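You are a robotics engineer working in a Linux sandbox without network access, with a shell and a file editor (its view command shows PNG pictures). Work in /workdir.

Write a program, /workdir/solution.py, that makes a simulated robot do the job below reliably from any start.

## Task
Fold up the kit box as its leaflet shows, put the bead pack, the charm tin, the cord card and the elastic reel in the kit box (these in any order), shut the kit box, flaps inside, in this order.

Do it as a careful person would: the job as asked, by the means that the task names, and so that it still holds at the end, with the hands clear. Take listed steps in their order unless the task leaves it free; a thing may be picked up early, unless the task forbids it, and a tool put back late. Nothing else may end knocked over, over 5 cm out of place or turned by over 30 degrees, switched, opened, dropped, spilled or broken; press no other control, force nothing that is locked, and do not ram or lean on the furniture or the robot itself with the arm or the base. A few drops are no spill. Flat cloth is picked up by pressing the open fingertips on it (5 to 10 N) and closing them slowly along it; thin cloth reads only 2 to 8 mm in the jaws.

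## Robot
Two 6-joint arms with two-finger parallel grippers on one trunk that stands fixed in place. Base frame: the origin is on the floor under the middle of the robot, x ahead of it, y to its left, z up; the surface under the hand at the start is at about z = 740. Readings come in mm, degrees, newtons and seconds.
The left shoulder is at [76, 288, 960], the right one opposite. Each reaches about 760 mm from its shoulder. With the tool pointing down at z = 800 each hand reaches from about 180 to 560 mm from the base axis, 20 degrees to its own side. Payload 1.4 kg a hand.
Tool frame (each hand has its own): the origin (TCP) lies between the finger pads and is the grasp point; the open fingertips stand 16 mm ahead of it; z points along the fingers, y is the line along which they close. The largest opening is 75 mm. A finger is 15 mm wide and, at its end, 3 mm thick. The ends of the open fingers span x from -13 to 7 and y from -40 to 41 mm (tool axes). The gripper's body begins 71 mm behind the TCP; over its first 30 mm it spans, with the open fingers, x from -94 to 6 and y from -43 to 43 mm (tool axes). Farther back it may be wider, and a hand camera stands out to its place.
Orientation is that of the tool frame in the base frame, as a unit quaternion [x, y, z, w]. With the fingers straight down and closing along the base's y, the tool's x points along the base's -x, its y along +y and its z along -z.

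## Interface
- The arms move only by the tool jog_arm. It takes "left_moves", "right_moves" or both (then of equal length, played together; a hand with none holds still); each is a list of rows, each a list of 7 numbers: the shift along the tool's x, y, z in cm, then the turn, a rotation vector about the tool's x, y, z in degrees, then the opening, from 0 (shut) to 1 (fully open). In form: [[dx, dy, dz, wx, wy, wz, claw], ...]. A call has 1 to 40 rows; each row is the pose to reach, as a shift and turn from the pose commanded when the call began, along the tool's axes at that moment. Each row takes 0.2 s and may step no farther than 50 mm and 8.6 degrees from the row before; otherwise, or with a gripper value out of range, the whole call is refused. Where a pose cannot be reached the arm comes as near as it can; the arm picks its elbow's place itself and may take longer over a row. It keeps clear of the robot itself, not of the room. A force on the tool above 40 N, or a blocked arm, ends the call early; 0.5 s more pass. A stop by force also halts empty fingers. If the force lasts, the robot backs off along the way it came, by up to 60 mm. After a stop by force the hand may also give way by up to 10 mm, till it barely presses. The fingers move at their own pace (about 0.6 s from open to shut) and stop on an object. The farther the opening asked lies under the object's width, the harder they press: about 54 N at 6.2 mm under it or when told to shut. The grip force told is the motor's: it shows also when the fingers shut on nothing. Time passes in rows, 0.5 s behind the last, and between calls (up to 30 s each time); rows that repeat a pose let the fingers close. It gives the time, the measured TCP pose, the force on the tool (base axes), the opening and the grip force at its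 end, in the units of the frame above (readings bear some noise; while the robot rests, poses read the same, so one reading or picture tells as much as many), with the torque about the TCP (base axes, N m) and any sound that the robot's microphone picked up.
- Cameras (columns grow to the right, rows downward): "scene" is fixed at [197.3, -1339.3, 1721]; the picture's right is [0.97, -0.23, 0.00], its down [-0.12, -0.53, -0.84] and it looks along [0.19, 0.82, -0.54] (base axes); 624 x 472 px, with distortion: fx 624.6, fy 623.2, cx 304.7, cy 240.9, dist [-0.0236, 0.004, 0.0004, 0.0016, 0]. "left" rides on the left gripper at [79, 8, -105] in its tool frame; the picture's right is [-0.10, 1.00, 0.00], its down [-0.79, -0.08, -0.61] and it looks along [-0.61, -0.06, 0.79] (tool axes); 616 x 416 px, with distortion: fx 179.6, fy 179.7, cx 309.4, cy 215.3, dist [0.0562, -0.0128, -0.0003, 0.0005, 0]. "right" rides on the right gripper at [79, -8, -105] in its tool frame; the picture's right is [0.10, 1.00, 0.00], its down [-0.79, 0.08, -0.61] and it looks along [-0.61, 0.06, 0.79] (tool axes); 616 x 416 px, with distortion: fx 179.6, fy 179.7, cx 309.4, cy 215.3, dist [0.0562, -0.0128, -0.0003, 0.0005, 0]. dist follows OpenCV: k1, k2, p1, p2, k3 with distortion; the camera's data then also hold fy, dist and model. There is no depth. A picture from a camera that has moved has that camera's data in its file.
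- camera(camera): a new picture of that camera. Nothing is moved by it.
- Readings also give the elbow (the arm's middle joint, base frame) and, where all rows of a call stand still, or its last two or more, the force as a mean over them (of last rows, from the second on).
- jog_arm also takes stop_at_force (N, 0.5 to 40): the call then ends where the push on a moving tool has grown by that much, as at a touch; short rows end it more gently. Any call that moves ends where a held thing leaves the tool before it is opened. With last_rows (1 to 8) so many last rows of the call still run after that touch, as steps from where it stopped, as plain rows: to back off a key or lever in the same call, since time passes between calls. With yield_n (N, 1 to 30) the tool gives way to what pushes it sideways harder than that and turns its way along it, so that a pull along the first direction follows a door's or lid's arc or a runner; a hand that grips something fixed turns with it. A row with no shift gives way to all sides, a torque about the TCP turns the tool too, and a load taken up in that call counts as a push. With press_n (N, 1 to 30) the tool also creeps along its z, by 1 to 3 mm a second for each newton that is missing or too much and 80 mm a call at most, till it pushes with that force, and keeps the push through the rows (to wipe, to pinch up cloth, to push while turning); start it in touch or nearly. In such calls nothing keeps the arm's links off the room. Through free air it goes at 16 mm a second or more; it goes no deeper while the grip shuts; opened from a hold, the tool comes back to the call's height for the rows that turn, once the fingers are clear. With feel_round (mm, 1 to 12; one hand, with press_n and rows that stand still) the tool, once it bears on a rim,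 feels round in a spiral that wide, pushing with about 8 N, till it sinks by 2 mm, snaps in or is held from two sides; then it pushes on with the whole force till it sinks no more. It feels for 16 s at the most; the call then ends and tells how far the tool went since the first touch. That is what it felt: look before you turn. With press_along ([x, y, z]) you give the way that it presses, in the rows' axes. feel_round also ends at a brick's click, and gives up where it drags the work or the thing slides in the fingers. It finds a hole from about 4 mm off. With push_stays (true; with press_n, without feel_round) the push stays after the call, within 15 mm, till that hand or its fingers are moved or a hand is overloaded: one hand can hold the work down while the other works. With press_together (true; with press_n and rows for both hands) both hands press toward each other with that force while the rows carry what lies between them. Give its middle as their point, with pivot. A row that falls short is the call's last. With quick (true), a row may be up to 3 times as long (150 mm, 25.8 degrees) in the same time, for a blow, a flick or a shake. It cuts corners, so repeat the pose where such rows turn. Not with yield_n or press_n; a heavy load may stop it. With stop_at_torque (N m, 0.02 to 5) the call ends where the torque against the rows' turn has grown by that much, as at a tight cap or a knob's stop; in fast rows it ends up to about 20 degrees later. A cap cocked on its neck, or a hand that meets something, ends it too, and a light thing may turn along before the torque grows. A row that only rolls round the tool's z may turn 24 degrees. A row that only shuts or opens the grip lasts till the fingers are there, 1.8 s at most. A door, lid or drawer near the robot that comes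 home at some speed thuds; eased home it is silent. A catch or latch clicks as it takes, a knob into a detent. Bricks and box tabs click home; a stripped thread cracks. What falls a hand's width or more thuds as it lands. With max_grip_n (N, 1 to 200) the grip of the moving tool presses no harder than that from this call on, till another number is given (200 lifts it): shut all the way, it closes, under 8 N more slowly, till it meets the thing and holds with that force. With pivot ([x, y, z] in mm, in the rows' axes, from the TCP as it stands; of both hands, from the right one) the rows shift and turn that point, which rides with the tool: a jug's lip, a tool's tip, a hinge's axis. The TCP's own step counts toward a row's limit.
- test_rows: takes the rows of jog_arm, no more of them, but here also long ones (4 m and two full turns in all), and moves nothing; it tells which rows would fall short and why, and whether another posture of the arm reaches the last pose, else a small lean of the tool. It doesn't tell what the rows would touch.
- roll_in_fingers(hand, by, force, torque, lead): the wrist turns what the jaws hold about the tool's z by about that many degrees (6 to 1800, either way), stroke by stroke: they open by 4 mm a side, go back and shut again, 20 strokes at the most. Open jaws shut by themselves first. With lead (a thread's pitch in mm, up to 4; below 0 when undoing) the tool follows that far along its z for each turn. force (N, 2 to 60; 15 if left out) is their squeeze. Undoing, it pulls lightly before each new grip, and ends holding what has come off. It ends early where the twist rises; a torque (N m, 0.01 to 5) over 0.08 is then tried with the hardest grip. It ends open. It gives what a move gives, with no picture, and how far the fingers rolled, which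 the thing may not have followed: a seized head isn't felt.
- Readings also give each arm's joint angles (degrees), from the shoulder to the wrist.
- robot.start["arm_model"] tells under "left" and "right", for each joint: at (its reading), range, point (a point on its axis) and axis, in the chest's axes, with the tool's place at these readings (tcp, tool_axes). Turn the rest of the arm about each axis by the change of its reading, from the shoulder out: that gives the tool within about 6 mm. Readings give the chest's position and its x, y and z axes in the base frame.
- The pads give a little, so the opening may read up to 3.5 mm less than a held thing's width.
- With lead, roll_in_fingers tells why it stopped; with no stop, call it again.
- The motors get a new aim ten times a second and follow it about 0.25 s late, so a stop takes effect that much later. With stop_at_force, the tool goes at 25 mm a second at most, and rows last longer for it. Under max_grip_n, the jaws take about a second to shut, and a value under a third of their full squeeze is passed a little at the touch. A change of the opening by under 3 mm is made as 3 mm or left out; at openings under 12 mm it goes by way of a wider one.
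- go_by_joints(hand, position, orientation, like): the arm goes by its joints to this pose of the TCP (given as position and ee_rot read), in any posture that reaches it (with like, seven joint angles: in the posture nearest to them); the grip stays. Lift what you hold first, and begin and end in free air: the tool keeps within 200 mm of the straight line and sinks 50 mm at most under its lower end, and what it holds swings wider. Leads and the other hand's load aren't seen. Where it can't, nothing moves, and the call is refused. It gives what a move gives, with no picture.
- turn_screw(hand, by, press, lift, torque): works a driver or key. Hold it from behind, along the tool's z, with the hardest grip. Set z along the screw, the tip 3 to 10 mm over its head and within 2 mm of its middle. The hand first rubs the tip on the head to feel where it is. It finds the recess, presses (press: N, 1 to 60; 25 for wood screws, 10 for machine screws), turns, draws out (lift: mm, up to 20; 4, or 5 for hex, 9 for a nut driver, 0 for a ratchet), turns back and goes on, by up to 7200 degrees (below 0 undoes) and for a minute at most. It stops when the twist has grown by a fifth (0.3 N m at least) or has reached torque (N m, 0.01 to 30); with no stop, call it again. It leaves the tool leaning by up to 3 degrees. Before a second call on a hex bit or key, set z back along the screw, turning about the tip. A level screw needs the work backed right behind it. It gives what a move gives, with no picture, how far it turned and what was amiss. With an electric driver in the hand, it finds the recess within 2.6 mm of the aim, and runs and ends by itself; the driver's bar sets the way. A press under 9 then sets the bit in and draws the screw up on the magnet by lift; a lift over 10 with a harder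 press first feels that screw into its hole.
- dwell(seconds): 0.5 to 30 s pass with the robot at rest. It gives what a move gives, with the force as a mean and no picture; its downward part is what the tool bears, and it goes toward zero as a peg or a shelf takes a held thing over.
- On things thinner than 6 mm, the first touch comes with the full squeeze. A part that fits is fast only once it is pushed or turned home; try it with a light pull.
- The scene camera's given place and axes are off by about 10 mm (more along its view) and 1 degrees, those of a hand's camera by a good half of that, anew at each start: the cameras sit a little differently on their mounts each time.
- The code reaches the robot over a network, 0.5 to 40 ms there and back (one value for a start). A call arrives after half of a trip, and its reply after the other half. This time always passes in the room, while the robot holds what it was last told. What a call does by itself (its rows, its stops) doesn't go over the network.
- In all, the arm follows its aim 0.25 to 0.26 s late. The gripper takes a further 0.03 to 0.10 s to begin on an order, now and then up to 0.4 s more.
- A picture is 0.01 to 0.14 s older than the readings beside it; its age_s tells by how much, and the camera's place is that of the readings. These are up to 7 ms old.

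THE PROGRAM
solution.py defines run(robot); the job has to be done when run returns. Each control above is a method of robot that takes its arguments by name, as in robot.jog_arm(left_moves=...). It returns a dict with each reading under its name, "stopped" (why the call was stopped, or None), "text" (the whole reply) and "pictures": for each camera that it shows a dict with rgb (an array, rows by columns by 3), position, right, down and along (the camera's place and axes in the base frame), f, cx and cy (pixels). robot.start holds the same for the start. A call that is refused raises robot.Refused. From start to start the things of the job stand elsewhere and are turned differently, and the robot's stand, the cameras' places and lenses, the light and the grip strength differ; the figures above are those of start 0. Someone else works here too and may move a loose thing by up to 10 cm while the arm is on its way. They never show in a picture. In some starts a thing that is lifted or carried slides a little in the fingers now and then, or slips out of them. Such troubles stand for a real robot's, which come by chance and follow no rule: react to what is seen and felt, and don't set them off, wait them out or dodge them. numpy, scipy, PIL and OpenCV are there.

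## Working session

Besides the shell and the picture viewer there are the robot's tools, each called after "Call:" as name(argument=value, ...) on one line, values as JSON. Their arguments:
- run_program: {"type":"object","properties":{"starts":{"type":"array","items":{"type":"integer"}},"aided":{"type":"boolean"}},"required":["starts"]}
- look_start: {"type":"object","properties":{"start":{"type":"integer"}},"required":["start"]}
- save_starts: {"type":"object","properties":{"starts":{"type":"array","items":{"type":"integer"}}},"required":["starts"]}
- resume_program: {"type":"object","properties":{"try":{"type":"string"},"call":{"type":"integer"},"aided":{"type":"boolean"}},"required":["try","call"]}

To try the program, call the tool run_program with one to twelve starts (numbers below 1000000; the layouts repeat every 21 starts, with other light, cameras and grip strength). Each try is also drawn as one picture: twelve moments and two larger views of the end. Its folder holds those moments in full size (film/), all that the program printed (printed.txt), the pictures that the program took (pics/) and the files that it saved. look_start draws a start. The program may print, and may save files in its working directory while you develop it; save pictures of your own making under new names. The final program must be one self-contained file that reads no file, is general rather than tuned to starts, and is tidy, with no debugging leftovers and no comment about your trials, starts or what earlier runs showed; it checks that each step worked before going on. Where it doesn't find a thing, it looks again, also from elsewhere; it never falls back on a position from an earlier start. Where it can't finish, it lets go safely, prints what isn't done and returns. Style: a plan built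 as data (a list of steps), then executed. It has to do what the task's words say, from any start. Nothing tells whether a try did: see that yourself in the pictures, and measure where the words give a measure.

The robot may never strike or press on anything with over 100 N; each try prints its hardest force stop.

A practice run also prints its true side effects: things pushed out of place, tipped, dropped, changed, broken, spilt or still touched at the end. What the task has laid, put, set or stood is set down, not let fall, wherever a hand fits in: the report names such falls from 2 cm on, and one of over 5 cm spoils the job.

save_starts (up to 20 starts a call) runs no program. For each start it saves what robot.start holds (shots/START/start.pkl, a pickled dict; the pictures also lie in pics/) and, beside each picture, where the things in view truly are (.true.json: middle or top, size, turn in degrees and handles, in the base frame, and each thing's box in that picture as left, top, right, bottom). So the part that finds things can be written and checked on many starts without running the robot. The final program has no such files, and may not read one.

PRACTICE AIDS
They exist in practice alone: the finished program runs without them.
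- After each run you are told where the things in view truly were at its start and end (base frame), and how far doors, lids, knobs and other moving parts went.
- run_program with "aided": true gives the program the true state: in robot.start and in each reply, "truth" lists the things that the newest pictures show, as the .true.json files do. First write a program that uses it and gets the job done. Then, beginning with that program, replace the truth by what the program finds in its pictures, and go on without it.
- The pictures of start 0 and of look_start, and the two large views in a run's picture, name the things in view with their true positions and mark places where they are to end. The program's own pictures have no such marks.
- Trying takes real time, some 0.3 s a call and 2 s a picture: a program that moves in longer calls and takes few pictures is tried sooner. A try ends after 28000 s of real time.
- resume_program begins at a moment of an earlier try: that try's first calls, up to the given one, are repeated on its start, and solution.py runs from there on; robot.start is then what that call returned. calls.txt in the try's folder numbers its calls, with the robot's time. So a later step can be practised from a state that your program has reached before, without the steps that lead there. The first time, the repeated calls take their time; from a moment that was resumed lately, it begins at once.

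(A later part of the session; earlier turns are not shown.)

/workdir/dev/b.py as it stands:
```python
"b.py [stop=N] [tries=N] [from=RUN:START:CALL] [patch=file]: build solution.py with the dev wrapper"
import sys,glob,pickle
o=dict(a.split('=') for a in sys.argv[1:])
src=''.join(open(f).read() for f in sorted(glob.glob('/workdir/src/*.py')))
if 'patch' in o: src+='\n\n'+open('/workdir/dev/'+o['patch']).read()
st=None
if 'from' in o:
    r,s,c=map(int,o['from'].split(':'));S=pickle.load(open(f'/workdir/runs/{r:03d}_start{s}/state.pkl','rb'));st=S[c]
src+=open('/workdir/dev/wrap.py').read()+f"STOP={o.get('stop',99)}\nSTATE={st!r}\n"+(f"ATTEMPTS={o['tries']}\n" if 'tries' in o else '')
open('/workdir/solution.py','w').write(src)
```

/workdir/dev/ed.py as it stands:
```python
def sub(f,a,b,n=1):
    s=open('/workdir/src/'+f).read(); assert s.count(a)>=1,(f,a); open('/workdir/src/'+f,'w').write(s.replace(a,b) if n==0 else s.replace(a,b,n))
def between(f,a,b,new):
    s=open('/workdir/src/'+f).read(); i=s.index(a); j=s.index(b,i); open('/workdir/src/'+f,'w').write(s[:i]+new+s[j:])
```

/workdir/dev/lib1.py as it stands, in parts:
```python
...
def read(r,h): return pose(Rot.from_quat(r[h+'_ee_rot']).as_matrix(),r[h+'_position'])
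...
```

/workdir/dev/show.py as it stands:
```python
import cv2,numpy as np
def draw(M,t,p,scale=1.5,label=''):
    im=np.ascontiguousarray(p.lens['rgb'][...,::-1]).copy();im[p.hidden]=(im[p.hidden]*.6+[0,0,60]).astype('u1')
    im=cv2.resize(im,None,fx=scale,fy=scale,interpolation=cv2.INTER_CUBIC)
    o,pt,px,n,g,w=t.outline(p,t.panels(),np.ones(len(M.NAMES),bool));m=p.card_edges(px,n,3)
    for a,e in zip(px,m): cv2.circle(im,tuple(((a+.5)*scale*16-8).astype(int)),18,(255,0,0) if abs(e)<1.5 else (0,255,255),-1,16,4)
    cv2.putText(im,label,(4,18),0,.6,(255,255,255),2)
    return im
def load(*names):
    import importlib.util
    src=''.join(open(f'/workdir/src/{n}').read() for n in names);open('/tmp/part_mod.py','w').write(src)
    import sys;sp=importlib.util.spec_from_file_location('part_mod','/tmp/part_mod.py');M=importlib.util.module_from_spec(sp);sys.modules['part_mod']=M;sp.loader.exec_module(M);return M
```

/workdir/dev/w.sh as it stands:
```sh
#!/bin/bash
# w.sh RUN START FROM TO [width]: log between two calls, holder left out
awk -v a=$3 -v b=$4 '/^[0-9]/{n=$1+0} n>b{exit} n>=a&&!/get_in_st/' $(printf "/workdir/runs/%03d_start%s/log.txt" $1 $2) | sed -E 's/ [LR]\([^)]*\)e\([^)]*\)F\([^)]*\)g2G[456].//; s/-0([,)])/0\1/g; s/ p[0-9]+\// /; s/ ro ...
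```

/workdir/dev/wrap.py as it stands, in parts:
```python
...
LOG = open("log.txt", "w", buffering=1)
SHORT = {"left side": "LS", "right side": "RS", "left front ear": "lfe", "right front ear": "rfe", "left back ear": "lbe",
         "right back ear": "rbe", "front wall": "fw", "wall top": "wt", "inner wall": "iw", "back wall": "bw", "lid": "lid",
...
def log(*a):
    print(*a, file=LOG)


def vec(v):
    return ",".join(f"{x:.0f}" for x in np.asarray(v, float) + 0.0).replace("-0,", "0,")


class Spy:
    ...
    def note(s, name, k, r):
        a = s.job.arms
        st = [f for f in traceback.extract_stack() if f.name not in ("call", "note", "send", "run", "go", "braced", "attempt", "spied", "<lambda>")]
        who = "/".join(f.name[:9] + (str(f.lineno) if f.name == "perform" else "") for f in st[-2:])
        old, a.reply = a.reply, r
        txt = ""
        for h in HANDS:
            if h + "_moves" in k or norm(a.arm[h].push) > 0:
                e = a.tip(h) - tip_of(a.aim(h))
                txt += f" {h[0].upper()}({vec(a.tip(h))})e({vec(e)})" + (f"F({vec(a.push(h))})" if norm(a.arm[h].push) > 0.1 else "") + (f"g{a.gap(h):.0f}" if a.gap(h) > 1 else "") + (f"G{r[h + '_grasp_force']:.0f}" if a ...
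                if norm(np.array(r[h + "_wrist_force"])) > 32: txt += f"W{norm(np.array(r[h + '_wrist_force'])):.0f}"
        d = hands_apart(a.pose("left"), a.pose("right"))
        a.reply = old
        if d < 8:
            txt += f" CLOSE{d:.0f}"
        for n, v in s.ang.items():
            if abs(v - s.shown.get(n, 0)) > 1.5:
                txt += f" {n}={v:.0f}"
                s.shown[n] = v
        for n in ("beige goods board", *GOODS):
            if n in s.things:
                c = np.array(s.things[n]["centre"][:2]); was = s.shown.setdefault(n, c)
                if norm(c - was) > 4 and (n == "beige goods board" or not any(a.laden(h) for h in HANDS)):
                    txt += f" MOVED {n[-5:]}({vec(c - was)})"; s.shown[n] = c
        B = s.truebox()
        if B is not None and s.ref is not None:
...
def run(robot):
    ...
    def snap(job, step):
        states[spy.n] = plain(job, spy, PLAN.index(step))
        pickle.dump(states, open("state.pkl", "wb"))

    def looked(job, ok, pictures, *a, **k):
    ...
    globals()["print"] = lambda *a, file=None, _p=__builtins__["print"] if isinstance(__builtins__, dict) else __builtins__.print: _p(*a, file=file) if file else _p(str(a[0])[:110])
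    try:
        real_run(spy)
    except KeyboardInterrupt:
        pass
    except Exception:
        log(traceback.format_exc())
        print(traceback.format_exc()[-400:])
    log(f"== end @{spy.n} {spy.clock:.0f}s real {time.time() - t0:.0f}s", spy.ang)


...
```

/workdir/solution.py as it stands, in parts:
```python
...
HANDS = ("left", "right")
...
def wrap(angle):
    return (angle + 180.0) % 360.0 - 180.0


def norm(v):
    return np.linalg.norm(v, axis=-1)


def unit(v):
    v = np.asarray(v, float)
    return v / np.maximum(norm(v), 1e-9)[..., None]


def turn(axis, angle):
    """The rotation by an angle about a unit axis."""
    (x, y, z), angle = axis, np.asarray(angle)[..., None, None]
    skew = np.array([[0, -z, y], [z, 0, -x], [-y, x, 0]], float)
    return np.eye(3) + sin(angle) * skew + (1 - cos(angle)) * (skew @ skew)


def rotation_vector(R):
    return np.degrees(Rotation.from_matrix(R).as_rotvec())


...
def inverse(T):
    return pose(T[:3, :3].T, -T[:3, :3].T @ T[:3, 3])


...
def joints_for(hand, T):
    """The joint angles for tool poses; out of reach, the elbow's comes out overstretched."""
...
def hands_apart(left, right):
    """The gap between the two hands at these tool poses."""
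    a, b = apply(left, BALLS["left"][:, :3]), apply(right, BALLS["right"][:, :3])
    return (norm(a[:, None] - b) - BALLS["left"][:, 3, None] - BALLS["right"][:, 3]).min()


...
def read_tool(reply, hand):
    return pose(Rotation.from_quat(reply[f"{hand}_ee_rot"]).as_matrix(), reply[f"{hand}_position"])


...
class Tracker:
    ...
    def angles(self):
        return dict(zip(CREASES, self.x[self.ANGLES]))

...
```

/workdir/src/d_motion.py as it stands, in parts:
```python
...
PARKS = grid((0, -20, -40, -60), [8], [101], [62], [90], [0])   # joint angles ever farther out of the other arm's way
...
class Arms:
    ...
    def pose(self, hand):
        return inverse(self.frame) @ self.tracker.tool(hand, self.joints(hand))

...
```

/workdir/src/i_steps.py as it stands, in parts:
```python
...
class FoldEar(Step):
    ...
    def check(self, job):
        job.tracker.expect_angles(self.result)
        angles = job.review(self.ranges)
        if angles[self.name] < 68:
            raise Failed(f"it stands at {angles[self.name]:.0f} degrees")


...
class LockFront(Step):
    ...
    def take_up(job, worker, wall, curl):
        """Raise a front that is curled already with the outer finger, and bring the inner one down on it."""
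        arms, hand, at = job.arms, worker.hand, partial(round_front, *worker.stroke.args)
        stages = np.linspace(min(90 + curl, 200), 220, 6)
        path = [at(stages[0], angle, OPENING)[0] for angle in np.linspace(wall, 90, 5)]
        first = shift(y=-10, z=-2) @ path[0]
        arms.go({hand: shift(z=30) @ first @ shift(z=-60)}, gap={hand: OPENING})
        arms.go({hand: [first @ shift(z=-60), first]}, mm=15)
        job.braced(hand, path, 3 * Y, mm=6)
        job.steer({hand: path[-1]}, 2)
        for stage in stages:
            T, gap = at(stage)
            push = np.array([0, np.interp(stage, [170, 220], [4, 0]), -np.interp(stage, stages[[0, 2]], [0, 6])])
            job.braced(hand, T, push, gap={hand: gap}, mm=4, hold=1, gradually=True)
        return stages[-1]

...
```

```bash
cd /workdir && grep -h "scanned.*be=" runs/073*/log.txt | sed 's/   scanned //' | tr '\n' ';'; echo; grep -h "scanned.*fe=" runs/073*/log.txt | sed 's/   scanned //' | tr '\n' ';'; echo; sed -i 's/M.PARK)/M.PARKS[0])/' dev/t_plan.py; python3 dev/t_plan.py; (python3 dev/t_plan.py 0 1 2 3 4 5 6 7 8 9 > /tmp/p1.txt 2>&1 &  python3 dev/t_plan.py 10 11 12 13 14 15 16 17 18 19 > /tmp/p2.txt 2>&1; wait; cat /tmp/p1.txt /tmp/p2.txt)
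```

```text
LS=66(70) lbe=88(88);RS=70(70) rbe=88(90);LS=74(70) lbe=82(88);RS=82(84) rbe=28(29);RS=86(84) rbe=22(29);RS=70(70) rbe=82(87);LS=74(74) lbe=88(88);RS=70(69) rbe=88(90);LS=78(76) lbe=88(88);RS=86(87) rbe=28(28);RS=86(87) rbe=28(28);RS=74(76) rbe=88(88);LS=74(73) lbe=82(89);RS=86(87) rbe=22(24);RS=86(87) rbe=22(24);RS=74(73) rbe=88(86);LS=70(70) lbe=88(91);RS=74(74) rbe=88(90);LS=74(73) lbe=88(87);RS=74(75) rbe=88(89);LS=74(74) lbe=4(0);LS=70(70) lbe=82(83);RS=70(75) rbe=88(90);LS=70(69) lbe=88(88);RS=70(69) rbe=88(89);
LS=82(79) lfe=88(86);RS=74(77) rfe=88(86);LS=78(78) lfe=94(86);RS=74(77) rfe=88(85);LS=78(76) lfe=88(86);RS=74(78) rfe=88(85);LS=78(76) lfe=88(86);RS=78(79) rfe=88(85);LS=78(76) lfe=88(86);RS=74(75) rfe=88(86);LS=78(79) lfe=82(80);LS=78(76) lfe=88(89);RS=78(76) rfe=88(86);LS=74(77) lfe=88(86);RS=74(77) rfe=88(86);LS=74(71) lfe=88(86);RS=78(77) rfe=88(83);LS=78(76) lfe=88(86);RS=78(76) rfe=88(85);
fold up the left side 36 [36] 0.0
fold up the right side 36 [36] 0.0
fold in the left back ear 252 [6, 44] 0.0
fold in the left front ear 66 [3, 22] 0.0
fold in the right back ear 252 [6, 44] 0.0
fold in the right front ear 66 [3, 22] 0.0
raise and lock the front wall 212 [48, 32] 0.1
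fold up the flap 36 [36] 0.0
fold up the left wing 36 [36] 0.0
fold up the right wing 36 [36] 0.0
raise the lid 37 [3, 13] 0.0
put the bead pack in the box 16 [16] 0.1
put the cord card in the box 12 [12] 0.1
put the charm tin in the box 24 [24] 0.6
put the elastic reel in the box 20 [20] 0.5
shut the box 9 [3, 3] 0.0
66 [array([358., 300., 938.]), array([ 358., -300.,  938.])]
0 ls8 >383,66,-89 rs10 lbe11 lfe10 rbe11 rfe11 >473,126,0 lfw10 f7 lw7 >503,36,75 rw11 >368,141,8 l7 bp9 cc9 ct11 er10 shut11 35s
1 >343,89,-86 ls10 rs10 lbe11 >373,44,-94 lfe10 rbe11 >358,104,-71 rfe10 >478,74,-4 lfw10 f6 lw7 >508,29,78 rw10 >403,149,10 l5 bp10 >358,119,10 cc10 ct11 er10 shut10 46s
2 ls7 >337,91,-83 rs10 lbe11 >382,76,-90 lfe9 rbe11 rfe10 >386,166,6 >401,181,14 lfw10 f10 >431,226,-23 lw11 >491,76,74 rw10 >371,121,6 l5 bp11 cc10 ct11 er10 shut11 47s
3 ls10 >435,175,-46 >375,310,-113 rs8 lbe10 >390,115,-83 lfe10 rbe11 rfe10 >480,115,-1 lfw7 f7 lw7 >480,100,73 rw10 >420,190,13 l6 bp9 cc8 ct9 er9 shut11 38s
4 ls10 >448,137,-46 >388,77,-83 rs7 lbe11 lfe10 rbe11 rfe10 >388,137,-1 >388,152,13 lfw11 f9 >523,17,73 lw7 rw9 >418,92,-8 l6 bp11 cc10 ct11 er10 shut11 42s
5 ls11 >380,278,-113 rs8 lbe8 >395,143,-76 lfe10 rbe10 rfe10 >380,263,21 lfw7 f7 >395,323,-23 lw11 >365,428,-113 rw10 >350,143,-16 l6 bp11 cc10 ct11 er10 shut8 30s
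6 ls9 >386,245,-118 rs8 lbe9 >401,170,-73 lfe10 >371,170,-80 rbe11 rfe11 >371,170,-20 lfw10 >581,170,46 f7 lw7 >581,140,76 rw7 >386,140,1 l8 bp11 cc9 ct11 er10 shut11 36s
7 ls10 >512,321,-118 rs10 >452,216,-65 lbe9 lfe8 >437,201,-95 rbe10 >437,171,-95 rfe5 >527,141,-110 **lfw4** >557,171,9 f8 >617,126,46 lw10 >587,156,76 rw7 >467,156,-5 l6 bp6 cc8 ct10 er9 shut11 49s
8 ls6 >394,99,-79 rs8 lbe11 lfe10 rbe11 rfe10 >394,144,2 >394,159,17 lfw9 f8 >544,24,77 lw8 rw9 >424,114,-4 l7 bp11 cc9 ct11 er10 shut11 35s
9 ls7 >434,28,-84 rs10 lbe11 lfe10 rbe11 rfe10 >434,28,-9 >434,58,12 lfw11 f9 >539,-1,72 lw7 rw9 >434,103,-2 l4 bp11 cc9 ct11 er9 shut11 38s
10 ls10 rs9 lbe11 lfe11 rbe10 >411,30,-82 rfe10 >441,90,0 >441,120,14 lfw11 f10 >441,210,-37 lw10 >486,105,29 >531,15,74 rw10 >441,105,-7 l7 bp11 cc9 ct11 er10 shut11 50s
11 ls9 >427,130,-53 >397,85,-83 rs9 lbe11 lfe10 rbe11 rfe10 >397,160,6 >397,175,13 lfw10 f8 >427,220,-23 lw11 >382,400,-113 rw11 >367,190,-8 l7 bp10 cc9 ct10 er10 shut11 62s
12 >461,176,-85 ls10 >416,251,-108 rs7 lbe8 >401,131,-78 lfe10 rbe10 rfe10 >461,176,11 lfw9 f9 >431,266,-25 lw11 >431,326,-153 rw11 >431,116,-3 l6 bp10 cc9 ct10 er6 shut11 44s
13 ls10 >389,26,-65 rs10 lbe11 >389,26,-88 lfe10 rbe11 rfe10 >389,29,-13 >374,59,9 lfw11 f10 >539,14,76 lw9 rw11 >509,44,-13 l5 bp10 cc7 ct10 >449,0,-13 er11 shut11 43s
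14 >416,44,-32 >401,44,-77 ls11 rs8 lbe11 lfe11 rbe11 rfe6 >416,59,-9 >416,89,12 lfw10 f10 >536,0,72 lw10 rw10 >461,89,-9 **l3** bp10 cc9 ct10 er10 shut11 44s
15 ls8 >408,110,-57 rs5 lbe10 lfe9 >378,125,-72 rbe10 rfe10 >378,121,-5 lfw11 f7 >543,16,77 lw8 rw11 >483,31,-12 l6 bp9 cc9 ct11 er10 shut11 38s
16 >390,259,-95 >390,248,-88 ls8 >360,278,-110 rs8 lbe9 >390,203,-43 lfe9 >360,158,-73 rbe10 rfe10 >360,263,16 lfw10 >510,203,46 f11 lw11 >480,173,76 rw8 >375,188,9 **l4** bp10 cc8 ct10 er9 shut11 54s
17 ls4 >366,245,-123 rs10 lbe10 >396,140,-78 lfe10 rbe10 rfe10 >396,170,4 >396,185,19 lfw7 f7 >399,275,-25 lw9 >339,425,-100 rw11 >369,215,4 l6 bp9 cc7 ct10 er9 shut11 47s
18 ls11 >389,49,-85 rs10 lbe11 lfe10 rbe11 rfe10 >479,67,-3 lfw6 f8 lw8 >494,7,71 rw11 >494,82,-10 **l4** bp10 >449,52,-10 cc10 ct11 er10 shut11 32s
19 ls11 >391,57,-85 rs10 lbe11 lfe10 rbe11 rfe10 >391,91,-3 >406,136,19 lfw11 f11 >436,211,-18 lw11 >481,31,71 rw10 >361,136,-10 l5 bp10 cc10 ct11 er10 shut11 39s
```

```bash
cd /workdir && python3 - <<'EOF'
import sys; sys.path.insert(0,'dev')
from ed import *
sub('i_steps.py','if angles[self.name] < 68:','if angles[self.name] < 74:')
s=open('dev/wrap.py').read()
s=s.replace('''        d = hands_apart(a.pose("left")''','''        for h in HANDS:
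            if h + "_moves" in k:
                st = r["stopped"] if r["stopped"] and f"({h} hand)" in r["stopped"] and "left the" not in r["stopped"] else None
                rows = k[h + "_moves"]
                row = rows[min(int(st.split("row ")[1].split()[0]), len(rows)) - 1] if st and "row " in st else rows[-1]
                C = a.arm[h].sent @ pose(turn(unit(row[3:6]), norm(np.array(row[3:6]))), 10 * np.array(row[:3]))
                for rep in ([old, r] if st else [r]):
                    Mz = read_tool(rep, h); dq = joints_for(h, C) - joints_for(h, Mz); D = inverse(Mz) @ C
                    rec = [h, bool(st), len(rows), dq, norm(D[:3, 3]), norm(rotation_vector(D[:3, :3])), rep[h + "_wrist_force"], joints_for(h, Mz), s.n, st]
                    if st or norm(D[:3, 3]) > 40: LEADS.append(rec)
                    if st: txt += f" lead[{len(rows)}]({vec(dq)};{rec[4]:.0f};{rec[5]:.0f})"
        d = hands_apart(a.pose("left")''')
s=s.replace('SHORT = {','LEADS = []\nSHORT = {',1)
s=s.replace('''        pickle.dump(states, open("state.pkl", "wb"))''','''        pickle.dump(states, open("state.pkl", "wb"))
        pickle.dump(LEADS, open("leads.pkl", "wb"))''')
s=s.replace('''    log(f"== end @''','''    pickle.dump(LEADS, open("leads.pkl", "wb"))
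    log(f"== end @''')
open('dev/wrap.py','w').write(s)
EOF
python3 dev/b.py from=73:109:261 stop=7 && python3 -c "
import ast;ast.parse(open('solution.py').read())"; grep -n "class Arm:" -A10 src/d_motion.py
```

```text
27:class Arm:
28-    sent: np.ndarray        # the pose that the robot was last told
29-    target: np.ndarray      # the joint readings that are wanted
30-    gap: float
31-    sliding: np.ndarray = field(default_factory=lambda: np.zeros(6))    # which way each joint last went
32-    push: np.ndarray = field(default_factory=lambda: np.zeros(3))       # the force that the tip exerts
33-    lead: np.ndarray = field(default_factory=lambda: np.zeros(6))       # how far the motors give under it
34-    most: float = np.inf    # the push that has proved bearable in this posture
35-    overloads: int = 0
36-
37-
```

Call:
resume_program(try="073_start109", call=261, aided=true)

```text
start 109: the program ran to its end; ended at 455 s after 37 calls; force stops 1, the hardest at 40 N; side effects: none; picture: runs/078_start109/film.png
truly, at the start (base frame, mm): kit box middle [489.0, 150.0, 741.0], turned 45.0 degrees; bead pack middle [383.0, -135.0, 754.0], turned -94.0 degrees; kit box inside top [488.0, 151.0, 743.0], turned 45.0 degrees; charm tin middle [453.0, -140.0, 754.0], turned -94.0 degrees; cord card middle [527.0, -145.0, 754.0], turned -94.0 degrees; elastic reel middle [602.0, -150.0, 754.0], turned -94.0 degrees; beige goods board middle [493.0, -143.0, 743.0], turned -94.0 degrees; kit box left back ear middle [346.0, 126.0, 741.0], turned to 0.0 degrees (shut 90.0, open 0.0); kit box left lid wing middle [293.0, 192.0, 741.0], turned to 0.0 degrees (shut 90.0, open 0.0); kit box left side middle [406.0, 66.0, 741.0],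 turned to 0.0 degrees (shut 90.0, open 0.0); kit box left front ear middle [468.0, 4.0, 741.0], turned to -0.0 degrees (shut 90.0, open 0.0); kit box back wall middle [428.0, 210.0, 741.0], turned to -0.0 degrees (shut 90.0, open 0.0); kit box lid middle [371.0, 267.0, 741.0], turned to -0.0 degrees (shut 90.0, open 0.0); kit box lid flap middle [317.0, 321.0, 741.0], turned to 0.0 degrees (shut 90.0, open 0.0); kit box front wall middle [550.0, 89.0, 741.0], turned to -0.0 degrees (shut 90.0, open 0.0); kit box right lid wing middle [445.0, 345.0, 741.0], turned to 0.0 degrees (shut 90.0, open 0.0)
truly, at the end (base frame, mm): kit box middle [422.0, 163.0, 742.0], turned 12.0 degrees; bead pack middle [383.0, -135.0, 754.0], turned -94.0 degrees; kit box inside top [421.0, 165.0, 743.0], turned 12.0 degrees; charm tin middle [453.0, -140.0, 754.0], turned -94.0 degrees; cord card middle [527.0, -145.0, 754.0], turned -94.0 degrees; elastic reel middle [602.0, -150.0, 754.0], turned -94.0 degrees; kit box wall top middle [435.0, 104.0, 785.0], turned to 80.0 degrees (shut 90.0, open 0.0); kit box inner wall middle [434.0, 108.0, 765.0], turned to 98.9 degrees (shut 90.0, open 0.0); kit box front wall middle [436.0, 101.0, 763.0], turned to 89.4 degrees (shut 90.0, open 0.0); kit box right side middle [517.0, 184.0, 763.0], turned to 88.6 degrees (shut 90.0, open 0.0); kit box right back ear middle [480.0, 238.0, 763.0], turned to 89.3 degrees (shut 90.0, open 0.0); kit box right front ear middle [503.0, 119.0, 764.0], turned to 89.5 degrees (shut 90.0, open 0.0); kit box left front ear middle [366.0, 89.0, 764.0], turned to 89.5 degrees (shut 90.0, open 0.0); kit box left side middle [327.0, 143.0, 763.0], turned to 88.6 degrees (shut 90.0, open 0.0); kit box back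 wall middle [404.0, 247.0, 742.0], turned to -0.0 degrees (shut 90.0, open 0.0); kit box right lid wing middle [491.0, 352.0, 742.0], turned to 0.5 degrees (shut 90.0, open 0.0)
truly, parts that move: kit box left back ear turns from 90 (shut) to 0 (open) degrees: 0 at the start, -13.7 to 170.3 on the way, 73.4 at the end; kit box left lid wing turns from 90 (shut) to 0 (open) degrees: 0 at the start, 0 to 0.4 on the way, 0.4 at the end; kit box left side turns from 90 (shut) to 0 (open) degrees: 0 at the start, 0 to 140.9 on the way, 88.6 at the end; kit box left front ear turns from 90 (shut) to 0 (open) degrees: -0 at the start, -13.7 to 165.6 on the way, 89.5 at the end; kit box back wall turns from 90 (shut) to 0 (open) degrees: -0 at the start, -0.3 to 1 on the way, -0 at the end; kit box lid turns from 90 (shut) to 0 (open) degrees: -0 at the start, -0 to 0.2 on the way, 0 at the end; kit box lid flap turns from 90 (shut) to 0 (open) degrees: 0 at the start, 0 to 0 on the way, 0 at the end; kit box front wall turns from 90 (shut) to 0 (open) degrees: -0 at the start, -0 to 91.5 on the way, 89.4 at the end
```

```bash
cd /workdir && bash dev/w.sh 78 109 0 400 150
```

```text
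== 6 raise and lock the front wall @261 407s real 0s
   team@261 [('r', [-1, 10, 25]), ('l', ['right', 90, 28, 42])] margin 10
262 approach/rise R(32,-58,122)e(-2,-1,-4)g60
263 approach/travel L(97,28,124)e(0,0,-2)g48 R(7,-137,122)e(-1,0,-4)
   look@265 ok n2 fit38,57 place(422,156,10) off(-1,1,0;-0.2)
266 pinch L(101,28,17)e(-1,0,-2)g48
267 pinch/grip L(94,28,16)e(-3,0,-3)g2G51 RS=89 rfe=86
268 p1933 box(-5,3,-1;0;t0)
269 take_up R(-19,-96,113)e(1,-3,-2)g75
270 take_up R(1,-63,40)e(0,-2,0)g75
271 take_up R(2,-35,49)e(1,-1,1)F(0,3,0)g75 lfe=88 fw=79 rfe=89
272 take_up/steer R(2,-35,49)e(1,0,1)F(0,3,0)g75
273 take_up/steer R(2,-35,49)e(1,0,1)F(0,3,0)g75
274 take_up R(2,-39,44)e(-2,7,2)F(0,4,0)g48G1 lfe=95 fw=90 box(-2,2,-1;-1;t0)
275 take_up R(1,-38,38)e(-5,7,0)F(0,3,-3)g46 wt=64 iw=34 box(-3,2,-1;-1;t0)
276 take_up R(-4,-39,24)e(-11,6,-11)F(0,2,-6)g43 LS=88 lfe=89 fw=86 wt=79 iw=47 box(-3,2,-1;-1;t0)
277 take_up R(-9,-39,13)e(-17,7,-19)F(0,2,-6)g42G1 wt=85 box(-3,2,-1;-1;t0)
278 take_up R(-8,-42,9)e(-17,4,-21)F(0,1,-6)g39 iw=52
279 take_up R(-6,-45,6)e(-16,3,-23)F(0,0,-6)g38 LS=89 wt=87 iw=55
280 f R(-5,-46,7)e(-13,5,-12)F(0,-6,-5)g29G4 fw=88 wt=92 iw=61 !! stopped in row 2 (right hand): the held thing left the tool; the commanded pose is n
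283 f R(-5,-52,5)e(-12,-1,-14)F(0,-6,-5)g29G4 box(0,-3,0;2;t0)
284 f R(-4,-56,5)e(-12,-1,-9)F(0,-7,-2)g22G10 wt=88 iw=74 box(0,-3,0;2;t0)
285 draw_in/squeeze R(-1,-50,5)e(-11,3,0)F(0,0,-4)g33 wt=85 iw=66
286 draw_in/squeeze R(0,-58,6)e(-10,3,0)g8G53 fw=90 wt=71 iw=109
287 draw_in R(6,-56,6)e(-4,5,0)g17
288 draw_in R(7,-58,16)e(-3,3,-3)g17 iw=106
289 draw_in R(8,-56,17)e(-2,5,-2)g9G12 iw=110
290 draw_in R(7,-52,13)e(-3,9,9)F(0,0,-13)g9G14 wt=80 iw=100 !! heard: click, click
291 draw_in R(7,-53,13)e(-3,8,9)F(0,0,-12)g9G54
292 draw_in R(9,-60,7)e(-1,1,1)g30
293 draw_in R(8,-62,80)e(-2,-1,-5)g30
294 ease L(97,30,13)e(0,-1,-1)g2G51 R(7,-63,77)e(-1,0,-3)g30
295 p1943 L(97,29,13)e(-1,-2,-2)g24
296 review/rise L(97,30,101)e(0,1,-1)g24 R(6,-63,101)e(0,0,-1)g30
   look@298 ok n2 fit122,147 place(420,158,12) off(0,0,0;-0.3)
== 7 fold up the flap @298 454s real 292s
== end @298 454s real 292s {'lbe': 73.4, 'lw': 0.4, 'LS': 88.6, 'lfe': 89.5, 'bw': -0.0, 'lid': 0.0, 'flap': 0.0, 'fw': 89.4, 'rw': 0.5, 'rbe': 89.3, 
```

```bash
cd /workdir && sed -i 's/stages\[\[0, 2\]\], \[0, 6\])/stages[[0, 2]], [0, 5])/' src/i_steps.py && python3 dev/b.py && mkdir -p dev/bak/src079 && cp src/*.py dev/bak/src079/
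```

```text
(no output)
```

Call:
run_program(starts=[126,128,133,134,135,136,137,138,140,141,144,146], aided=true)

```text
start 126: the program ran to its end; ended at 778 s after 509 calls; force stops 0; side effects: none; picture: runs/079_start126/film.png
truly, at the start (base frame, mm): kit box middle [427.0, 132.0, 741.0], turned -103.0 degrees; bead pack middle [616.0, -187.0, 754.0], turned 91.0 degrees; kit box inside top [428.0, 132.0, 743.0], turned -103.0 degrees; charm tin middle [546.0, -188.0, 754.0], turned 91.0 degrees; cord card middle [471.0, -190.0, 754.0], turned 91.0 degrees; elastic reel middle [396.0, -191.0, 754.0], turned 91.0 degrees; kit box right front ear middle [315.0, 37.0, 741.0], turned to -0.0 degrees (shut 90.0, open 0.0); kit box inner wall middle [295.0, 162.0, 741.0], turned to 0.0 degrees (shut 90.0, open 0.0); kit box wall top middle [319.0, 157.0, 741.0], turned to -0.0 degrees (shut 90.0, open 0.0); kit box front wall middle [343.0, 151.0, 741.0], turned to -0.0 degrees (shut 90.0, open 0.0); kit box right side middle [401.0, 17.0, 741.0], turned to 0.0 degrees (shut 90.0, open 0.0); beige goods board middle [506.0, -189.0, 743.0], turned 91.0 degrees; kit box right back ear middle [484.0, -1.0, 741.0], turned to 0.0 degrees (shut 90.0, open 0.0); kit box left front ear middle [367.0, 267.0, 741.0], turned to -0.0 degrees (shut 90.0, open 0.0); kit box back wall middle [510.0, 114.0, 741.0], turned to -0.0 degrees (shut 90.0, open 0.0); kit box left side middle [453.0, 248.0, 741.0], turned to 0.0 degrees (shut 90.0, open 0.0)
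truly, at the end (base frame, mm): kit box middle [386.0, 125.0, 741.0], turned 1.0 degrees; kit box inside top [386.0, 126.0, 743.0], turned 1.0 degrees; kit box lid middle [386.0, 131.0, 782.0], turned to 95.0 degrees (shut 90.0, open 0.0); kit box wall top middle [387.0, 64.0, 785.0], turned to 88.2 degrees (shut 90.0, open 0.0); kit box front wall middle [387.0, 60.0, 763.0], turned to 89.3 degrees (shut 90.0, open 0.0); kit box inner wall middle [387.0, 67.0, 764.0], turned to 90.9 degrees (shut 90.0, open 0.0); kit box lid flap middle [387.0, 72.0, 762.0], turned to 84.6 degrees (shut 90.0, open 0.0); kit box back wall middle [385.0, 190.0, 763.0], turned to 87.7 degrees (shut 90.0, open 0.0); kit box left back ear middle [313.0, 184.0, 763.0], turned to 90.1 degrees (shut 90.0, open 0.0); kit box left lid wing middle [296.0, 128.0, 766.0], turned to 96.4 degrees (shut 90.0, open 0.0); kit box right side middle [483.0, 126.0, 763.0], turned to 89.6 degrees (shut 90.0, open 0.0); kit box left side middle [290.0, 123.0, 763.0], turned to 90.2 degrees (shut 90.0, open 0.0); beige goods board middle [506.0, -189.0, 743.0], turned 91.0 degrees
truly, parts that move: kit box right front ear turns from 90 (shut) to 0 (open) degrees: -0 at the start, -20.7 to 165.5 on the way, 89.5 at the end; kit box inner wall turns from 90 (shut) to 0 (open) degrees: 0 at the start, 0 to 106.3 on the way, 90.9 at the end; kit box wall top turns from 90 (shut) to 0 (open) degrees: -0 at the start, -0 to 97.6 on the way, 88.2 at the end; kit box front wall turns from 90 (shut) to 0 (open) degrees: -0 at the start, -0 to 90.7 on the way, 89.3 at the end; kit box right side turns from 90 (shut) to 0 (open) degrees: 0 at the start, 0 to 143.3 on the way, 89.6 at the end; kit box right back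 ear turns from 90 (shut) to 0 (open) degrees: 0 at the start, -20.7 to 171.9 on the way, 89.4 at the end; kit box left front ear turns from 90 (shut) to 0 (open) degrees: -0 at the start, -27.9 to 164.5 on the way, 89.5 at the end; kit box back wall turns from 90 (shut) to 0 (open) degrees: -0 at the start, -0.2 to 90.6 on the way, 87.7 at the end

start 128: the program ran to its end; ended at 831 s after 551 calls; force stops 0; side effects: none; picture: runs/079_start128/film.png
truly, at the start (base frame, mm): kit box middle [410.0, 123.0, 741.0], turned -111.0 degrees; bead pack middle [255.0, -155.0, 754.0], turned -80.0 degrees; kit box inside top [411.0, 122.0, 743.0], turned -111.0 degrees; charm tin middle [324.0, -143.0, 754.0], turned -80.0 degrees; cord card middle [398.0, -129.0, 754.0], turned -80.0 degrees; elastic reel middle [472.0, -116.0, 754.0], turned -80.0 degrees; kit box wall top middle [306.0, 163.0, 741.0], turned to -0.0 degrees (shut 90.0, open 0.0); kit box front wall middle [330.0, 154.0, 741.0], turned to -0.0 degrees (shut 90.0, open 0.0); kit box inner wall middle [284.0, 172.0, 741.0], turned to 0.0 degrees (shut 90.0, open 0.0); kit box right front ear middle [285.0, 45.0, 741.0], turned to -0.0 degrees (shut 90.0, open 0.0); beige goods board middle [363.0, -136.0, 743.0], turned -80.0 degrees; kit box right side middle [367.0, 13.0, 741.0], turned to 0.0 degrees (shut 90.0, open 0.0); kit box left front ear middle [370.0, 265.0, 741.0], turned to -0.0 degrees (shut 90.0, open 0.0); kit box left side middle [452.0, 233.0, 741.0], turned to 0.0 degrees (shut 90.0, open 0.0); kit box back wall middle [490.0, 92.0, 741.0], turned to -0.0 degrees (shut 90.0, open 0.0); kit box right back ear middle [446.0, -18.0, 741.0], turned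 to 0.0 degrees (shut 90.0, open 0.0)
truly, at the end (base frame, mm): kit box middle [344.0, 157.0, 741.0], turned -9.0 degrees; kit box inside top [345.0, 159.0, 743.0], turned -9.0 degrees; kit box lid middle [345.0, 164.0, 784.0], turned to 92.9 degrees (shut 90.0, open 0.0); kit box wall top middle [335.0, 97.0, 785.0], turned to 82.3 degrees (shut 90.0, open 0.0); kit box lid flap middle [336.0, 105.0, 767.0], turned to 86.6 degrees (shut 90.0, open 0.0); kit box front wall middle [335.0, 94.0, 763.0], turned to 89.4 degrees (shut 90.0, open 0.0); kit box inner wall middle [336.0, 101.0, 764.0], turned to 96.6 degrees (shut 90.0, open 0.0); kit box back wall middle [354.0, 222.0, 763.0], turned to 87.1 degrees (shut 90.0, open 0.0); kit box left front ear middle [267.0, 107.0, 763.0], turned to 89.6 degrees (shut 90.0, open 0.0); kit box left lid wing middle [256.0, 175.0, 769.0], turned to 98.6 degrees (shut 90.0, open 0.0); kit box left back ear middle [282.0, 228.0, 763.0], turned to 89.4 degrees (shut 90.0, open 0.0); kit box right side middle [440.0, 143.0, 763.0], turned to 89.5 degrees (shut 90.0, open 0.0); kit box left side middle [249.0, 172.0, 763.0], turned to 90.5 degrees (shut 90.0, open 0.0); beige goods board middle [364.0, -136.0, 743.0], turned -80.0 degrees
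truly, parts that move: kit box wall top turns from 90 (shut) to 0 (open) degrees: -0 at the start, -0 to 98.5 on the way, 82.3 at the end; kit box front wall turns from 90 (shut) to 0 (open) degrees: -0 at the start, -0 to 91.4 on the way, 89.4 at the end; kit box inner wall turns from 90 (shut) to 0 (open) degrees: 0 at the start, 0 to 109.8 on the way, 96.6 at the end; kit box right front ear turns from 90 (shut) to 0 (open) degrees: -0 at the start, -12.4 to 166.3 on the way, 89.5 at the end; kit box right side turns from 90 (shut) to 0 (open) degrees: 0 at the start, 0 to 140.3 on the way, 89.5 at the end; kit box left front ear turns from 90 (shut) to 0 (open) degrees: -0 at the start, -27.9 to 164.5 on the way, 89.6 at the end; kit box left side turns from 90 (shut) to 0 (open) degrees: 0 at the start, 0 to 146.3 on the way, 90.5 at the end; kit box back wall turns from 90 (shut) to 0 (open) degrees: -0 at the start, -0.2 to 90.6 on the way, 87.1 at the end
put the cord card in the box: the box is not where it was

start 133: the program ran to its end; ended at 785 s after 511 calls; force stops 0; side effects: none; picture: runs/079_start133/film.png
truly, at the start (base frame, mm): kit box middle [494.0, 216.0, 741.0], turned -81.0 degrees; bead pack middle [606.0, -110.0, 754.0], turned 59.0 degrees; kit box inside top [495.0, 217.0, 743.0], turned -81.0 degrees; charm tin middle [546.0, -74.0, 754.0], turned 59.0 degrees; cord card middle [482.0, -35.0, 754.0], turned 59.0 degrees; elastic reel middle [418.0, 4.0, 754.0], turned 59.0 degrees; kit box inner wall middle [360.0, 195.0, 741.0], turned to -0.0 degrees (shut 90.0, open 0.0); kit box wall top middle [384.0, 199.0, 741.0], turned to -0.0 degrees (shut 90.0, open 0.0); kit box front wall middle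 [409.0, 203.0, 741.0], turned to -0.0 degrees (shut 90.0, open 0.0); kit box left front ear middle [388.0, 319.0, 741.0], turned to -0.0 degrees (shut 90.0, open 0.0); kit box right front ear middle [426.0, 86.0, 741.0], turned to -0.0 degrees (shut 90.0, open 0.0); kit box left side middle [475.0, 333.0, 741.0], turned to 0.0 degrees (shut 90.0, open 0.0); kit box right side middle [512.0, 100.0, 741.0], turned to 0.0 degrees (shut 90.0, open 0.0); kit box back wall middle [578.0, 230.0, 741.0], turned to -0.0 degrees (shut 90.0, open 0.0); kit box left back ear middle [559.0, 346.0, 741.0], turned to 0.0 degrees (shut 90.0, open 0.0); kit box right back ear middle [596.0, 113.0, 741.0], turned to 0.0 degrees (shut 90.0, open 0.0)
truly, at the end (base frame, mm): kit box middle [451.0, 150.0, 741.0], turned -7.0 degrees; kit box inside top [452.0, 152.0, 743.0], turned -7.0 degrees; kit box wall top middle [443.0, 90.0, 785.0], turned to 80.5 degrees (shut 90.0, open 0.0); kit box lid middle [452.0, 157.0, 781.0], turned to 95.8 degrees (shut 90.0, open 0.0); kit box front wall middle [443.0, 86.0, 763.0], turned to 89.4 degrees (shut 90.0, open 0.0); kit box inner wall middle [444.0, 94.0, 765.0], turned to 98.5 degrees (shut 90.0, open 0.0); kit box lid flap middle [445.0, 98.0, 761.0], turned to 83.8 degrees (shut 90.0, open 0.0); kit box back wall middle [460.0, 215.0, 763.0], turned to 87.4 degrees (shut 90.0, open 0.0); kit box left front ear middle [375.0, 99.0, 763.0], turned to 89.6 degrees (shut 90.0, open 0.0); kit box left back ear middle [388.0, 220.0, 763.0], turned to 89.4 degrees (shut 90.0, open 0.0); kit box right side middle [547.0, 138.0, 763.0], turned to 89.7 degrees (shut 90.0, open 0.0); kit box left lid wing middle [363.0, 167.0, 765.0], turned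 to 96.5 degrees (shut 90.0, open 0.0); kit box left side middle [356.0, 163.0, 763.0], turned to 90.5 degrees (shut 90.0, open 0.0); beige goods board middle [512.0, -53.0, 743.0], turned 59.0 degrees
truly, parts that move: kit box inner wall turns from 90 (shut) to 0 (open) degrees: -0 at the start, -0 to 110.2 on the way, 98.5 at the end; kit box wall top turns from 90 (shut) to 0 (open) degrees: -0 at the start, -0 to 98 on the way, 80.5 at the end; kit box front wall turns from 90 (shut) to 0 (open) degrees: -0 at the start, -0 to 91.4 on the way, 89.4 at the end; kit box left front ear turns from 90 (shut) to 0 (open) degrees: -0 at the start, -20.1 to 164.9 on the way, 89.6 at the end; kit box right front ear turns from 90 (shut) to 0 (open) degrees: -0 at the start, -21.4 to 165.5 on the way, 89.5 at the end; kit box left side turns from 90 (shut) to 0 (open) degrees: 0 at the start, 0 to 143.1 on the way, 90.5 at the end; kit box right side turns from 90 (shut) to 0 (open) degrees: 0 at the start, 0 to 143.6 on the way, 89.7 at the end; kit box back wall turns from 90 (shut) to 0 (open) degrees: -0 at the start, -0.4 to 90.6 on the way, 87.4 at the end

start 134: the program ran to its end; ended at 502 s after 341 calls; force stops 0; side effects: none; picture: runs/079_start134/film.png
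truly, at the start (base frame, mm): kit box middle [482.0, 84.0, 741.0], turned -111.0 degrees; bead pack middle [452.0, -125.0, 754.0], turned -101.0 degrees; kit box inside top [484.0, 84.0, 743.0], turned -111.0 degrees; charm tin middle [521.0, -138.0, 754.0], turned -101.0 degrees; cord card middle [594.0, -153.0, 754.0], turned -101.0 degrees; elastic reel middle [668.0, -167.0, 754.0], turned -101.0 degrees; kit box inner wall middle [357.0, 134.0, 741.0], turned to 0.0 degrees (shut 90.0, open 0.0); kit box wall top middle [379.0, 125.0, 741.0], turned to -0.0 degrees (shut 90.0, open 0.0); kit box front wall middle [402.0, 116.0, 741.0], turned to -0.0 degrees (shut 90.0, open 0.0); kit box right front ear middle [358.0, 6.0, 741.0], turned to -0.0 degrees (shut 90.0, open 0.0); kit box right side middle [439.0, -26.0, 741.0], turned to 0.0 degrees (shut 90.0, open 0.0); kit box left front ear middle [443.0, 226.0, 741.0], turned to -0.0 degrees (shut 90.0, open 0.0); kit box left side middle [525.0, 195.0, 741.0], turned to 0.0 degrees (shut 90.0, open 0.0); kit box back wall middle [562.0, 53.0, 741.0], turned to -0.0 degrees (shut 90.0, open 0.0); kit box right back ear middle [519.0, -56.0, 741.0], turned to 0.0 degrees (shut 90.0, open 0.0); kit box left back ear middle [605.0, 163.0, 741.0], turned to 0.0 degrees (shut 90.0, open 0.0)
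truly, at the end (base frame, mm): kit box middle [536.0, 30.0, 742.0], turned 77.0 degrees; bead pack middle [452.0, -125.0, 754.0], turned -101.0 degrees; kit box inside top [535.0, 31.0, 743.0], turned 77.0 degrees; charm tin middle [521.0, -138.0, 754.0], turned -101.0 degrees; cord card middle [594.0, -153.0, 754.0], turned -101.0 degrees; elastic reel middle [668.0, -167.0, 754.0], turned -101.0 degrees; kit box left lid wing middle [348.0, -38.0, 742.0], turned to 0.2 degrees (shut 90.0, open 0.0); kit box lid flap middle [308.0, 82.0, 756.0], turned to 57.4 degrees (shut 90.0, open 0.0); kit box lid middle [374.0, 67.0, 741.0], turned to 0.0 degrees (shut 90.0, open 0.0); kit box left back ear middle [461.0, -27.0, 763.0], turned to 88.4 degrees (shut 90.0, open 0.0); kit box back wall middle [453.0, 49.0, 742.0], turned to -0.0 degrees (shut 90.0, open 0.0); kit box left side middle [515.0, -64.0, 763.0], turned to 89.6 degrees (shut 90.0, open 0.0); kit box right back ear middle [493.0, 114.0, 763.0], turned to 89.1 degrees (shut 90.0, open 0.0); kit box right lid wing middle [395.0, 173.0, 742.0], turned to 0.4 degrees (shut 90.0, open 0.0); kit box wall top middle [596.0, 17.0, 785.0], turned to 81.3 degrees (shut 90.0, open 0.0); kit box inner wall middle [592.0, 18.0, 764.0], turned to 97.6 degrees (shut 90.0, open 0.0)
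truly, parts that move: kit box inner wall turns from 90 (shut) to 0 (open) degrees: 0 at the start, 0 to 110 on the way, 97.6 at the end; kit box wall top turns from 90 (shut) to 0 (open) degrees: -0 at the start, -0 to 98.5 on the way, 81.3 at the end; kit box front wall turns from 90 (shut) to 0 (open) degrees: -0 at the start, -0 to 90.8 on the way, 89.4 at the end; kit box right front ear turns from 90 (shut) to 0 (open) degrees: -0 at the start, -21.3 to 165 on the way, 89.6 at the end; kit box right side turns from 90 (shut) to 0 (open) degrees: 0 at the start, 0 to 143.6 on the way, 90.4 at the end; kit box left front ear turns from 90 (shut) to 0 (open) degrees: -0 at the start, -14.4 to 165.1 on the way, 89.5 at the end; kit box left side turns from 90 (shut) to 0 (open) degrees: 0 at the start, 0 to 141.2 on the way, 89.6 at the end; kit box back wall turns from 90 (shut) to 0 (open) degrees: -0 at the start, -0.2 to 1.6 on the way, -0 at the end
fold up the left wing: a pose was out of reach
fold up the left wing: a pose was out of reach
fold up the left wing: a pose was out of reach
fold up the left wing: a pose was out of reach
Giving up: 4 tries did not do it. Not done: fold up the left wing; fold up the right wing; raise the lid; put

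start 135: the program ran to its end; ended at 844 s after 563 calls; force stops 1, the hardest at 40 N; side effects: none; picture: runs/079_start135/film.png
truly, at the start (base frame, mm): kit box middle [480.0, -1.0, 741.0], turned -26.0 degrees; bead pack middle [469.0, -234.0, 754.0], turned -99.0 degrees; kit box inside top [481.0, 1.0, 743.0], turned -26.0 degrees; charm tin middle [538.0, -244.0, 754.0], turned -99.0 degrees; cord card middle [613.0, -256.0, 754.0], turned -99.0 degrees; elastic reel middle [687.0, -267.0, 754.0], turned -99.0 degrees; kit box left front ear middle [336.0, -29.0, 741.0], turned to -0.0 degrees (shut 90.0, open 0.0); kit box left side middle [374.0, 51.0, 741.0], turned to 0.0 degrees (shut 90.0, open 0.0); kit box left back ear middle [411.0, 127.0, 741.0], turned to 0.0 degrees (shut 90.0, open 0.0); kit box inner wall middle [422.0, -122.0, 741.0], turned to 0.0 degrees (shut 90.0, open 0.0); kit box front wall middle [443.0, -78.0, 741.0], turned to -0.0 degrees (shut 90.0, open 0.0); kit box wall top middle [432.0, -100.0, 741.0], turned to -0.0 degrees (shut 90.0, open 0.0); kit box left lid wing middle [456.0, 198.0, 741.0], turned to 0.0 degrees (shut 90.0, open 0.0); kit box back wall middle [517.0, 77.0, 741.0], turned to -0.0 degrees (shut 90.0, open 0.0); beige goods board middle [578.0, -251.0, 743.0], turned -99.0 degrees; kit box right front ear middle [548.0, -131.0, 741.0], turned to -0.0 degrees (shut 90.0, open 0.0)
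truly, at the end (base frame, mm): kit box middle [431.0, -5.0, 741.0], turned -5.0 degrees; kit box inside top [431.0, -3.0, 743.0], turned -5.0 degrees; kit box lid middle [432.0, 2.0, 782.0], turned to 94.8 degrees (shut 90.0, open 0.0); kit box wall top middle [425.0, -66.0, 785.0], turned to 88.9 degrees (shut 90.0, open 0.0); kit box front wall middle [425.0, -69.0, 763.0], turned to 89.3 degrees (shut 90.0, open 0.0); kit box inner wall middle [426.0, -62.0, 764.0], turned to 90.1 degrees (shut 90.0, open 0.0); kit box lid flap middle [426.0, -57.0, 763.0], turned to 84.7 degrees (shut 90.0, open 0.0); kit box back wall middle [437.0, 60.0, 763.0], turned to 87.3 degrees (shut 90.0, open 0.0); kit box left front ear middle [356.0, -59.0, 763.0], turned to 89.5 degrees (shut 90.0, open 0.0); kit box left back ear middle [365.0, 63.0, 763.0], turned to 89.4 degrees (shut 90.0, open 0.0); kit box left lid wing middle [342.0, 8.0, 766.0], turned to 97.1 degrees (shut 90.0, open 0.0); kit box left side middle [335.0, 4.0, 763.0], turned to 90.0 degrees (shut 90.0, open 0.0); kit box right side middle [527.0, -14.0, 763.0], turned to 89.7 degrees (shut 90.0, open 0.0); beige goods board middle [579.0, -251.0, 743.0], turned -99.0 degrees
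truly, parts that move: kit box left front ear turns from 90 (shut) to 0 (open) degrees: -0 at the start, -13.8 to 165.4 on the way, 89.5 at the end; kit box left side turns from 90 (shut) to 0 (open) degrees: 0 at the start, 0 to 141 on the way, 90 at the end; kit box left back ear turns from 90 (shut) to 0 (open) degrees: 0 at the start, -13.8 to 171.3 on the way, 89.4 at the end; kit box inner wall turns from 90 (shut) to 0 (open) degrees: 0 at the start, 0 to 111 on the way, 90.1 at the end; kit box front wall turns from 90 (shut) to 0 (open) degrees: -0 at the start, -0 to 91.5 on the way, 89.3 at the end; kit box wall top turns from 90 (shut) to 0 (open) degrees: -0 at the start, -0 to 97.5 on the way, 88.9 at the end; kit box left lid wing turns from 90 (shut) to 0 (open) degrees: 0 at the start, 0 to 162.6 on the way, 97.1 at the end; kit box back wall turns from 90 (shut) to 0 (open) degrees: -0 at the start, -0.2 to 90.6 on the way, 87.3 at the end
raise and lock the front wall: stopped in row 2 (right hand): the force on the tool passed its limit at 40 N (
put the charm tin in the box: it has been moved

start 136: the program ran to its end; ended at 687 s after 453 calls; force stops 0; side effects: none; picture: runs/079_start136/film.png
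truly, at the start (base frame, mm): kit box middle [438.0, 17.0, 741.0], turned -75.0 degrees; bead pack middle [389.0, -201.0, 754.0], turned -85.0 degrees; kit box inside top [440.0, 17.0, 743.0], turned -75.0 degrees; charm tin middle [459.0, -195.0, 754.0], turned -85.0 degrees; cord card middle [534.0, -189.0, 754.0], turned -85.0 degrees; elastic reel middle [609.0, -183.0, 754.0], turned -85.0 degrees; kit box inner wall middle [308.0, -18.0, 741.0], turned to -0.0 degrees (shut 90.0, open 0.0); kit box wall top middle [331.0, -12.0, 741.0], turned to -0.0 degrees (shut 90.0, open 0.0); kit box front wall middle [355.0, -5.0, 741.0], turned to -0.0 degrees (shut 90.0, open 0.0); kit box left front ear middle [323.0, 108.0, 741.0], turned to -0.0 degrees (shut 90.0, open 0.0); kit box left side middle [408.0, 131.0, 741.0], turned to 0.0 degrees (shut 90.0, open 0.0); kit box right front ear middle [384.0, -120.0, 741.0], turned to -0.0 degrees (shut 90.0, open 0.0); beige goods board middle [499.0, -192.0, 743.0], turned -85.0 degrees; kit box right side middle [469.0, -97.0, 741.0], turned to 0.0 degrees (shut 90.0, open 0.0); kit box back wall middle [521.0, 39.0, 741.0], turned to -0.0 degrees (shut 90.0, open 0.0); kit box left back ear middle [490.0, 153.0, 741.0], turned to 0.0 degrees (shut 90.0, open 0.0)
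truly, at the end (base frame, mm): kit box middle [436.0, 89.0, 741.0], turned -12.0 degrees; bead pack middle [386.0, 74.0, 751.0], turned -13.0 degrees; kit box inside top [436.0, 91.0, 743.0], turned -12.0 degrees; charm tin middle [459.0, -196.0, 754.0], turned -86.0 degrees; cord card middle [466.0, 54.0, 751.0], turned -12.0 degrees; elastic reel middle [609.0, -184.0, 754.0], turned -86.0 degrees; kit box left lid wing middle [377.0, 244.0, 817.0], turned to 97.2 degrees (shut 90.0, open 0.0); kit box left side middle [341.0, 110.0, 763.0], turned to 89.7 degrees (shut 90.0, open 0.0); kit box left back ear middle [378.0, 165.0, 763.0], turned to 88.6 degrees (shut 90.0, open 0.0); kit box wall top middle [422.0, 29.0, 785.0], turned to 82.3 degrees (shut 90.0, open 0.0); kit box lid middle [467.0, 232.0, 803.0], turned to 0.2 degrees (shut 90.0, open 0.0); kit box inner wall middle [423.0, 33.0, 764.0], turned to 96.7 degrees (shut 90.0, open 0.0); kit box front wall middle [422.0, 26.0, 763.0], turned to 89.4 degrees (shut 90.0, open 0.0); kit box lid flap middle [478.0, 280.0, 855.0], turned to 43.5 degrees (shut 90.0, open 0.0); kit box back wall middle [453.0, 169.0, 754.0], turned to 36.6 degrees (shut 90.0, open 0.0); kit box right back ear middle [519.0, 133.0, 763.0], turned to 88.6 degrees (shut 90.0, open 0.0)
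truly, parts that move: kit box inner wall turns from 90 (shut) to 0 (open) degrees: -0 at the start, -0 to 110.3 on the way, 96.7 at the end; kit box wall top turns from 90 (shut) to 0 (open) degrees: -0 at the start, -0 to 98 on the way, 82.3 at the end; kit box front wall turns from 90 (shut) to 0 (open) degrees: -0 at the start, -0 to 90.9 on the way, 89.4 at the end; kit box left front ear turns from 90 (shut) to 0 (open) degrees: -0 at the start, -8.8 to 164.8 on the way, 89.5 at the end; kit box left side turns from 90 (shut) to 0 (open) degrees: 0 at the start, 0 to 138.6 on the way, 89.7 at the end; kit box right front ear turns from 90 (shut) to 0 (open) degrees: -0 at the start, -10.8 to 164.4 on the way, 89.5 at the end; kit box right side turns from 90 (shut) to 0 (open) degrees: 0 at the start, 0 to 139.5 on the way, 89.6 at the end; kit box back wall turns from 90 (shut) to 0 (open) degrees: -0 at the start, -0.2 to 77.6 on the way, 36.6 at the end
put the charm tin in the box: it is gone
put the charm tin in the box: it has been moved
put the charm tin in the box: there is no place at which the hands can do it
put the charm tin in the box: there is no place at which the hands can do it
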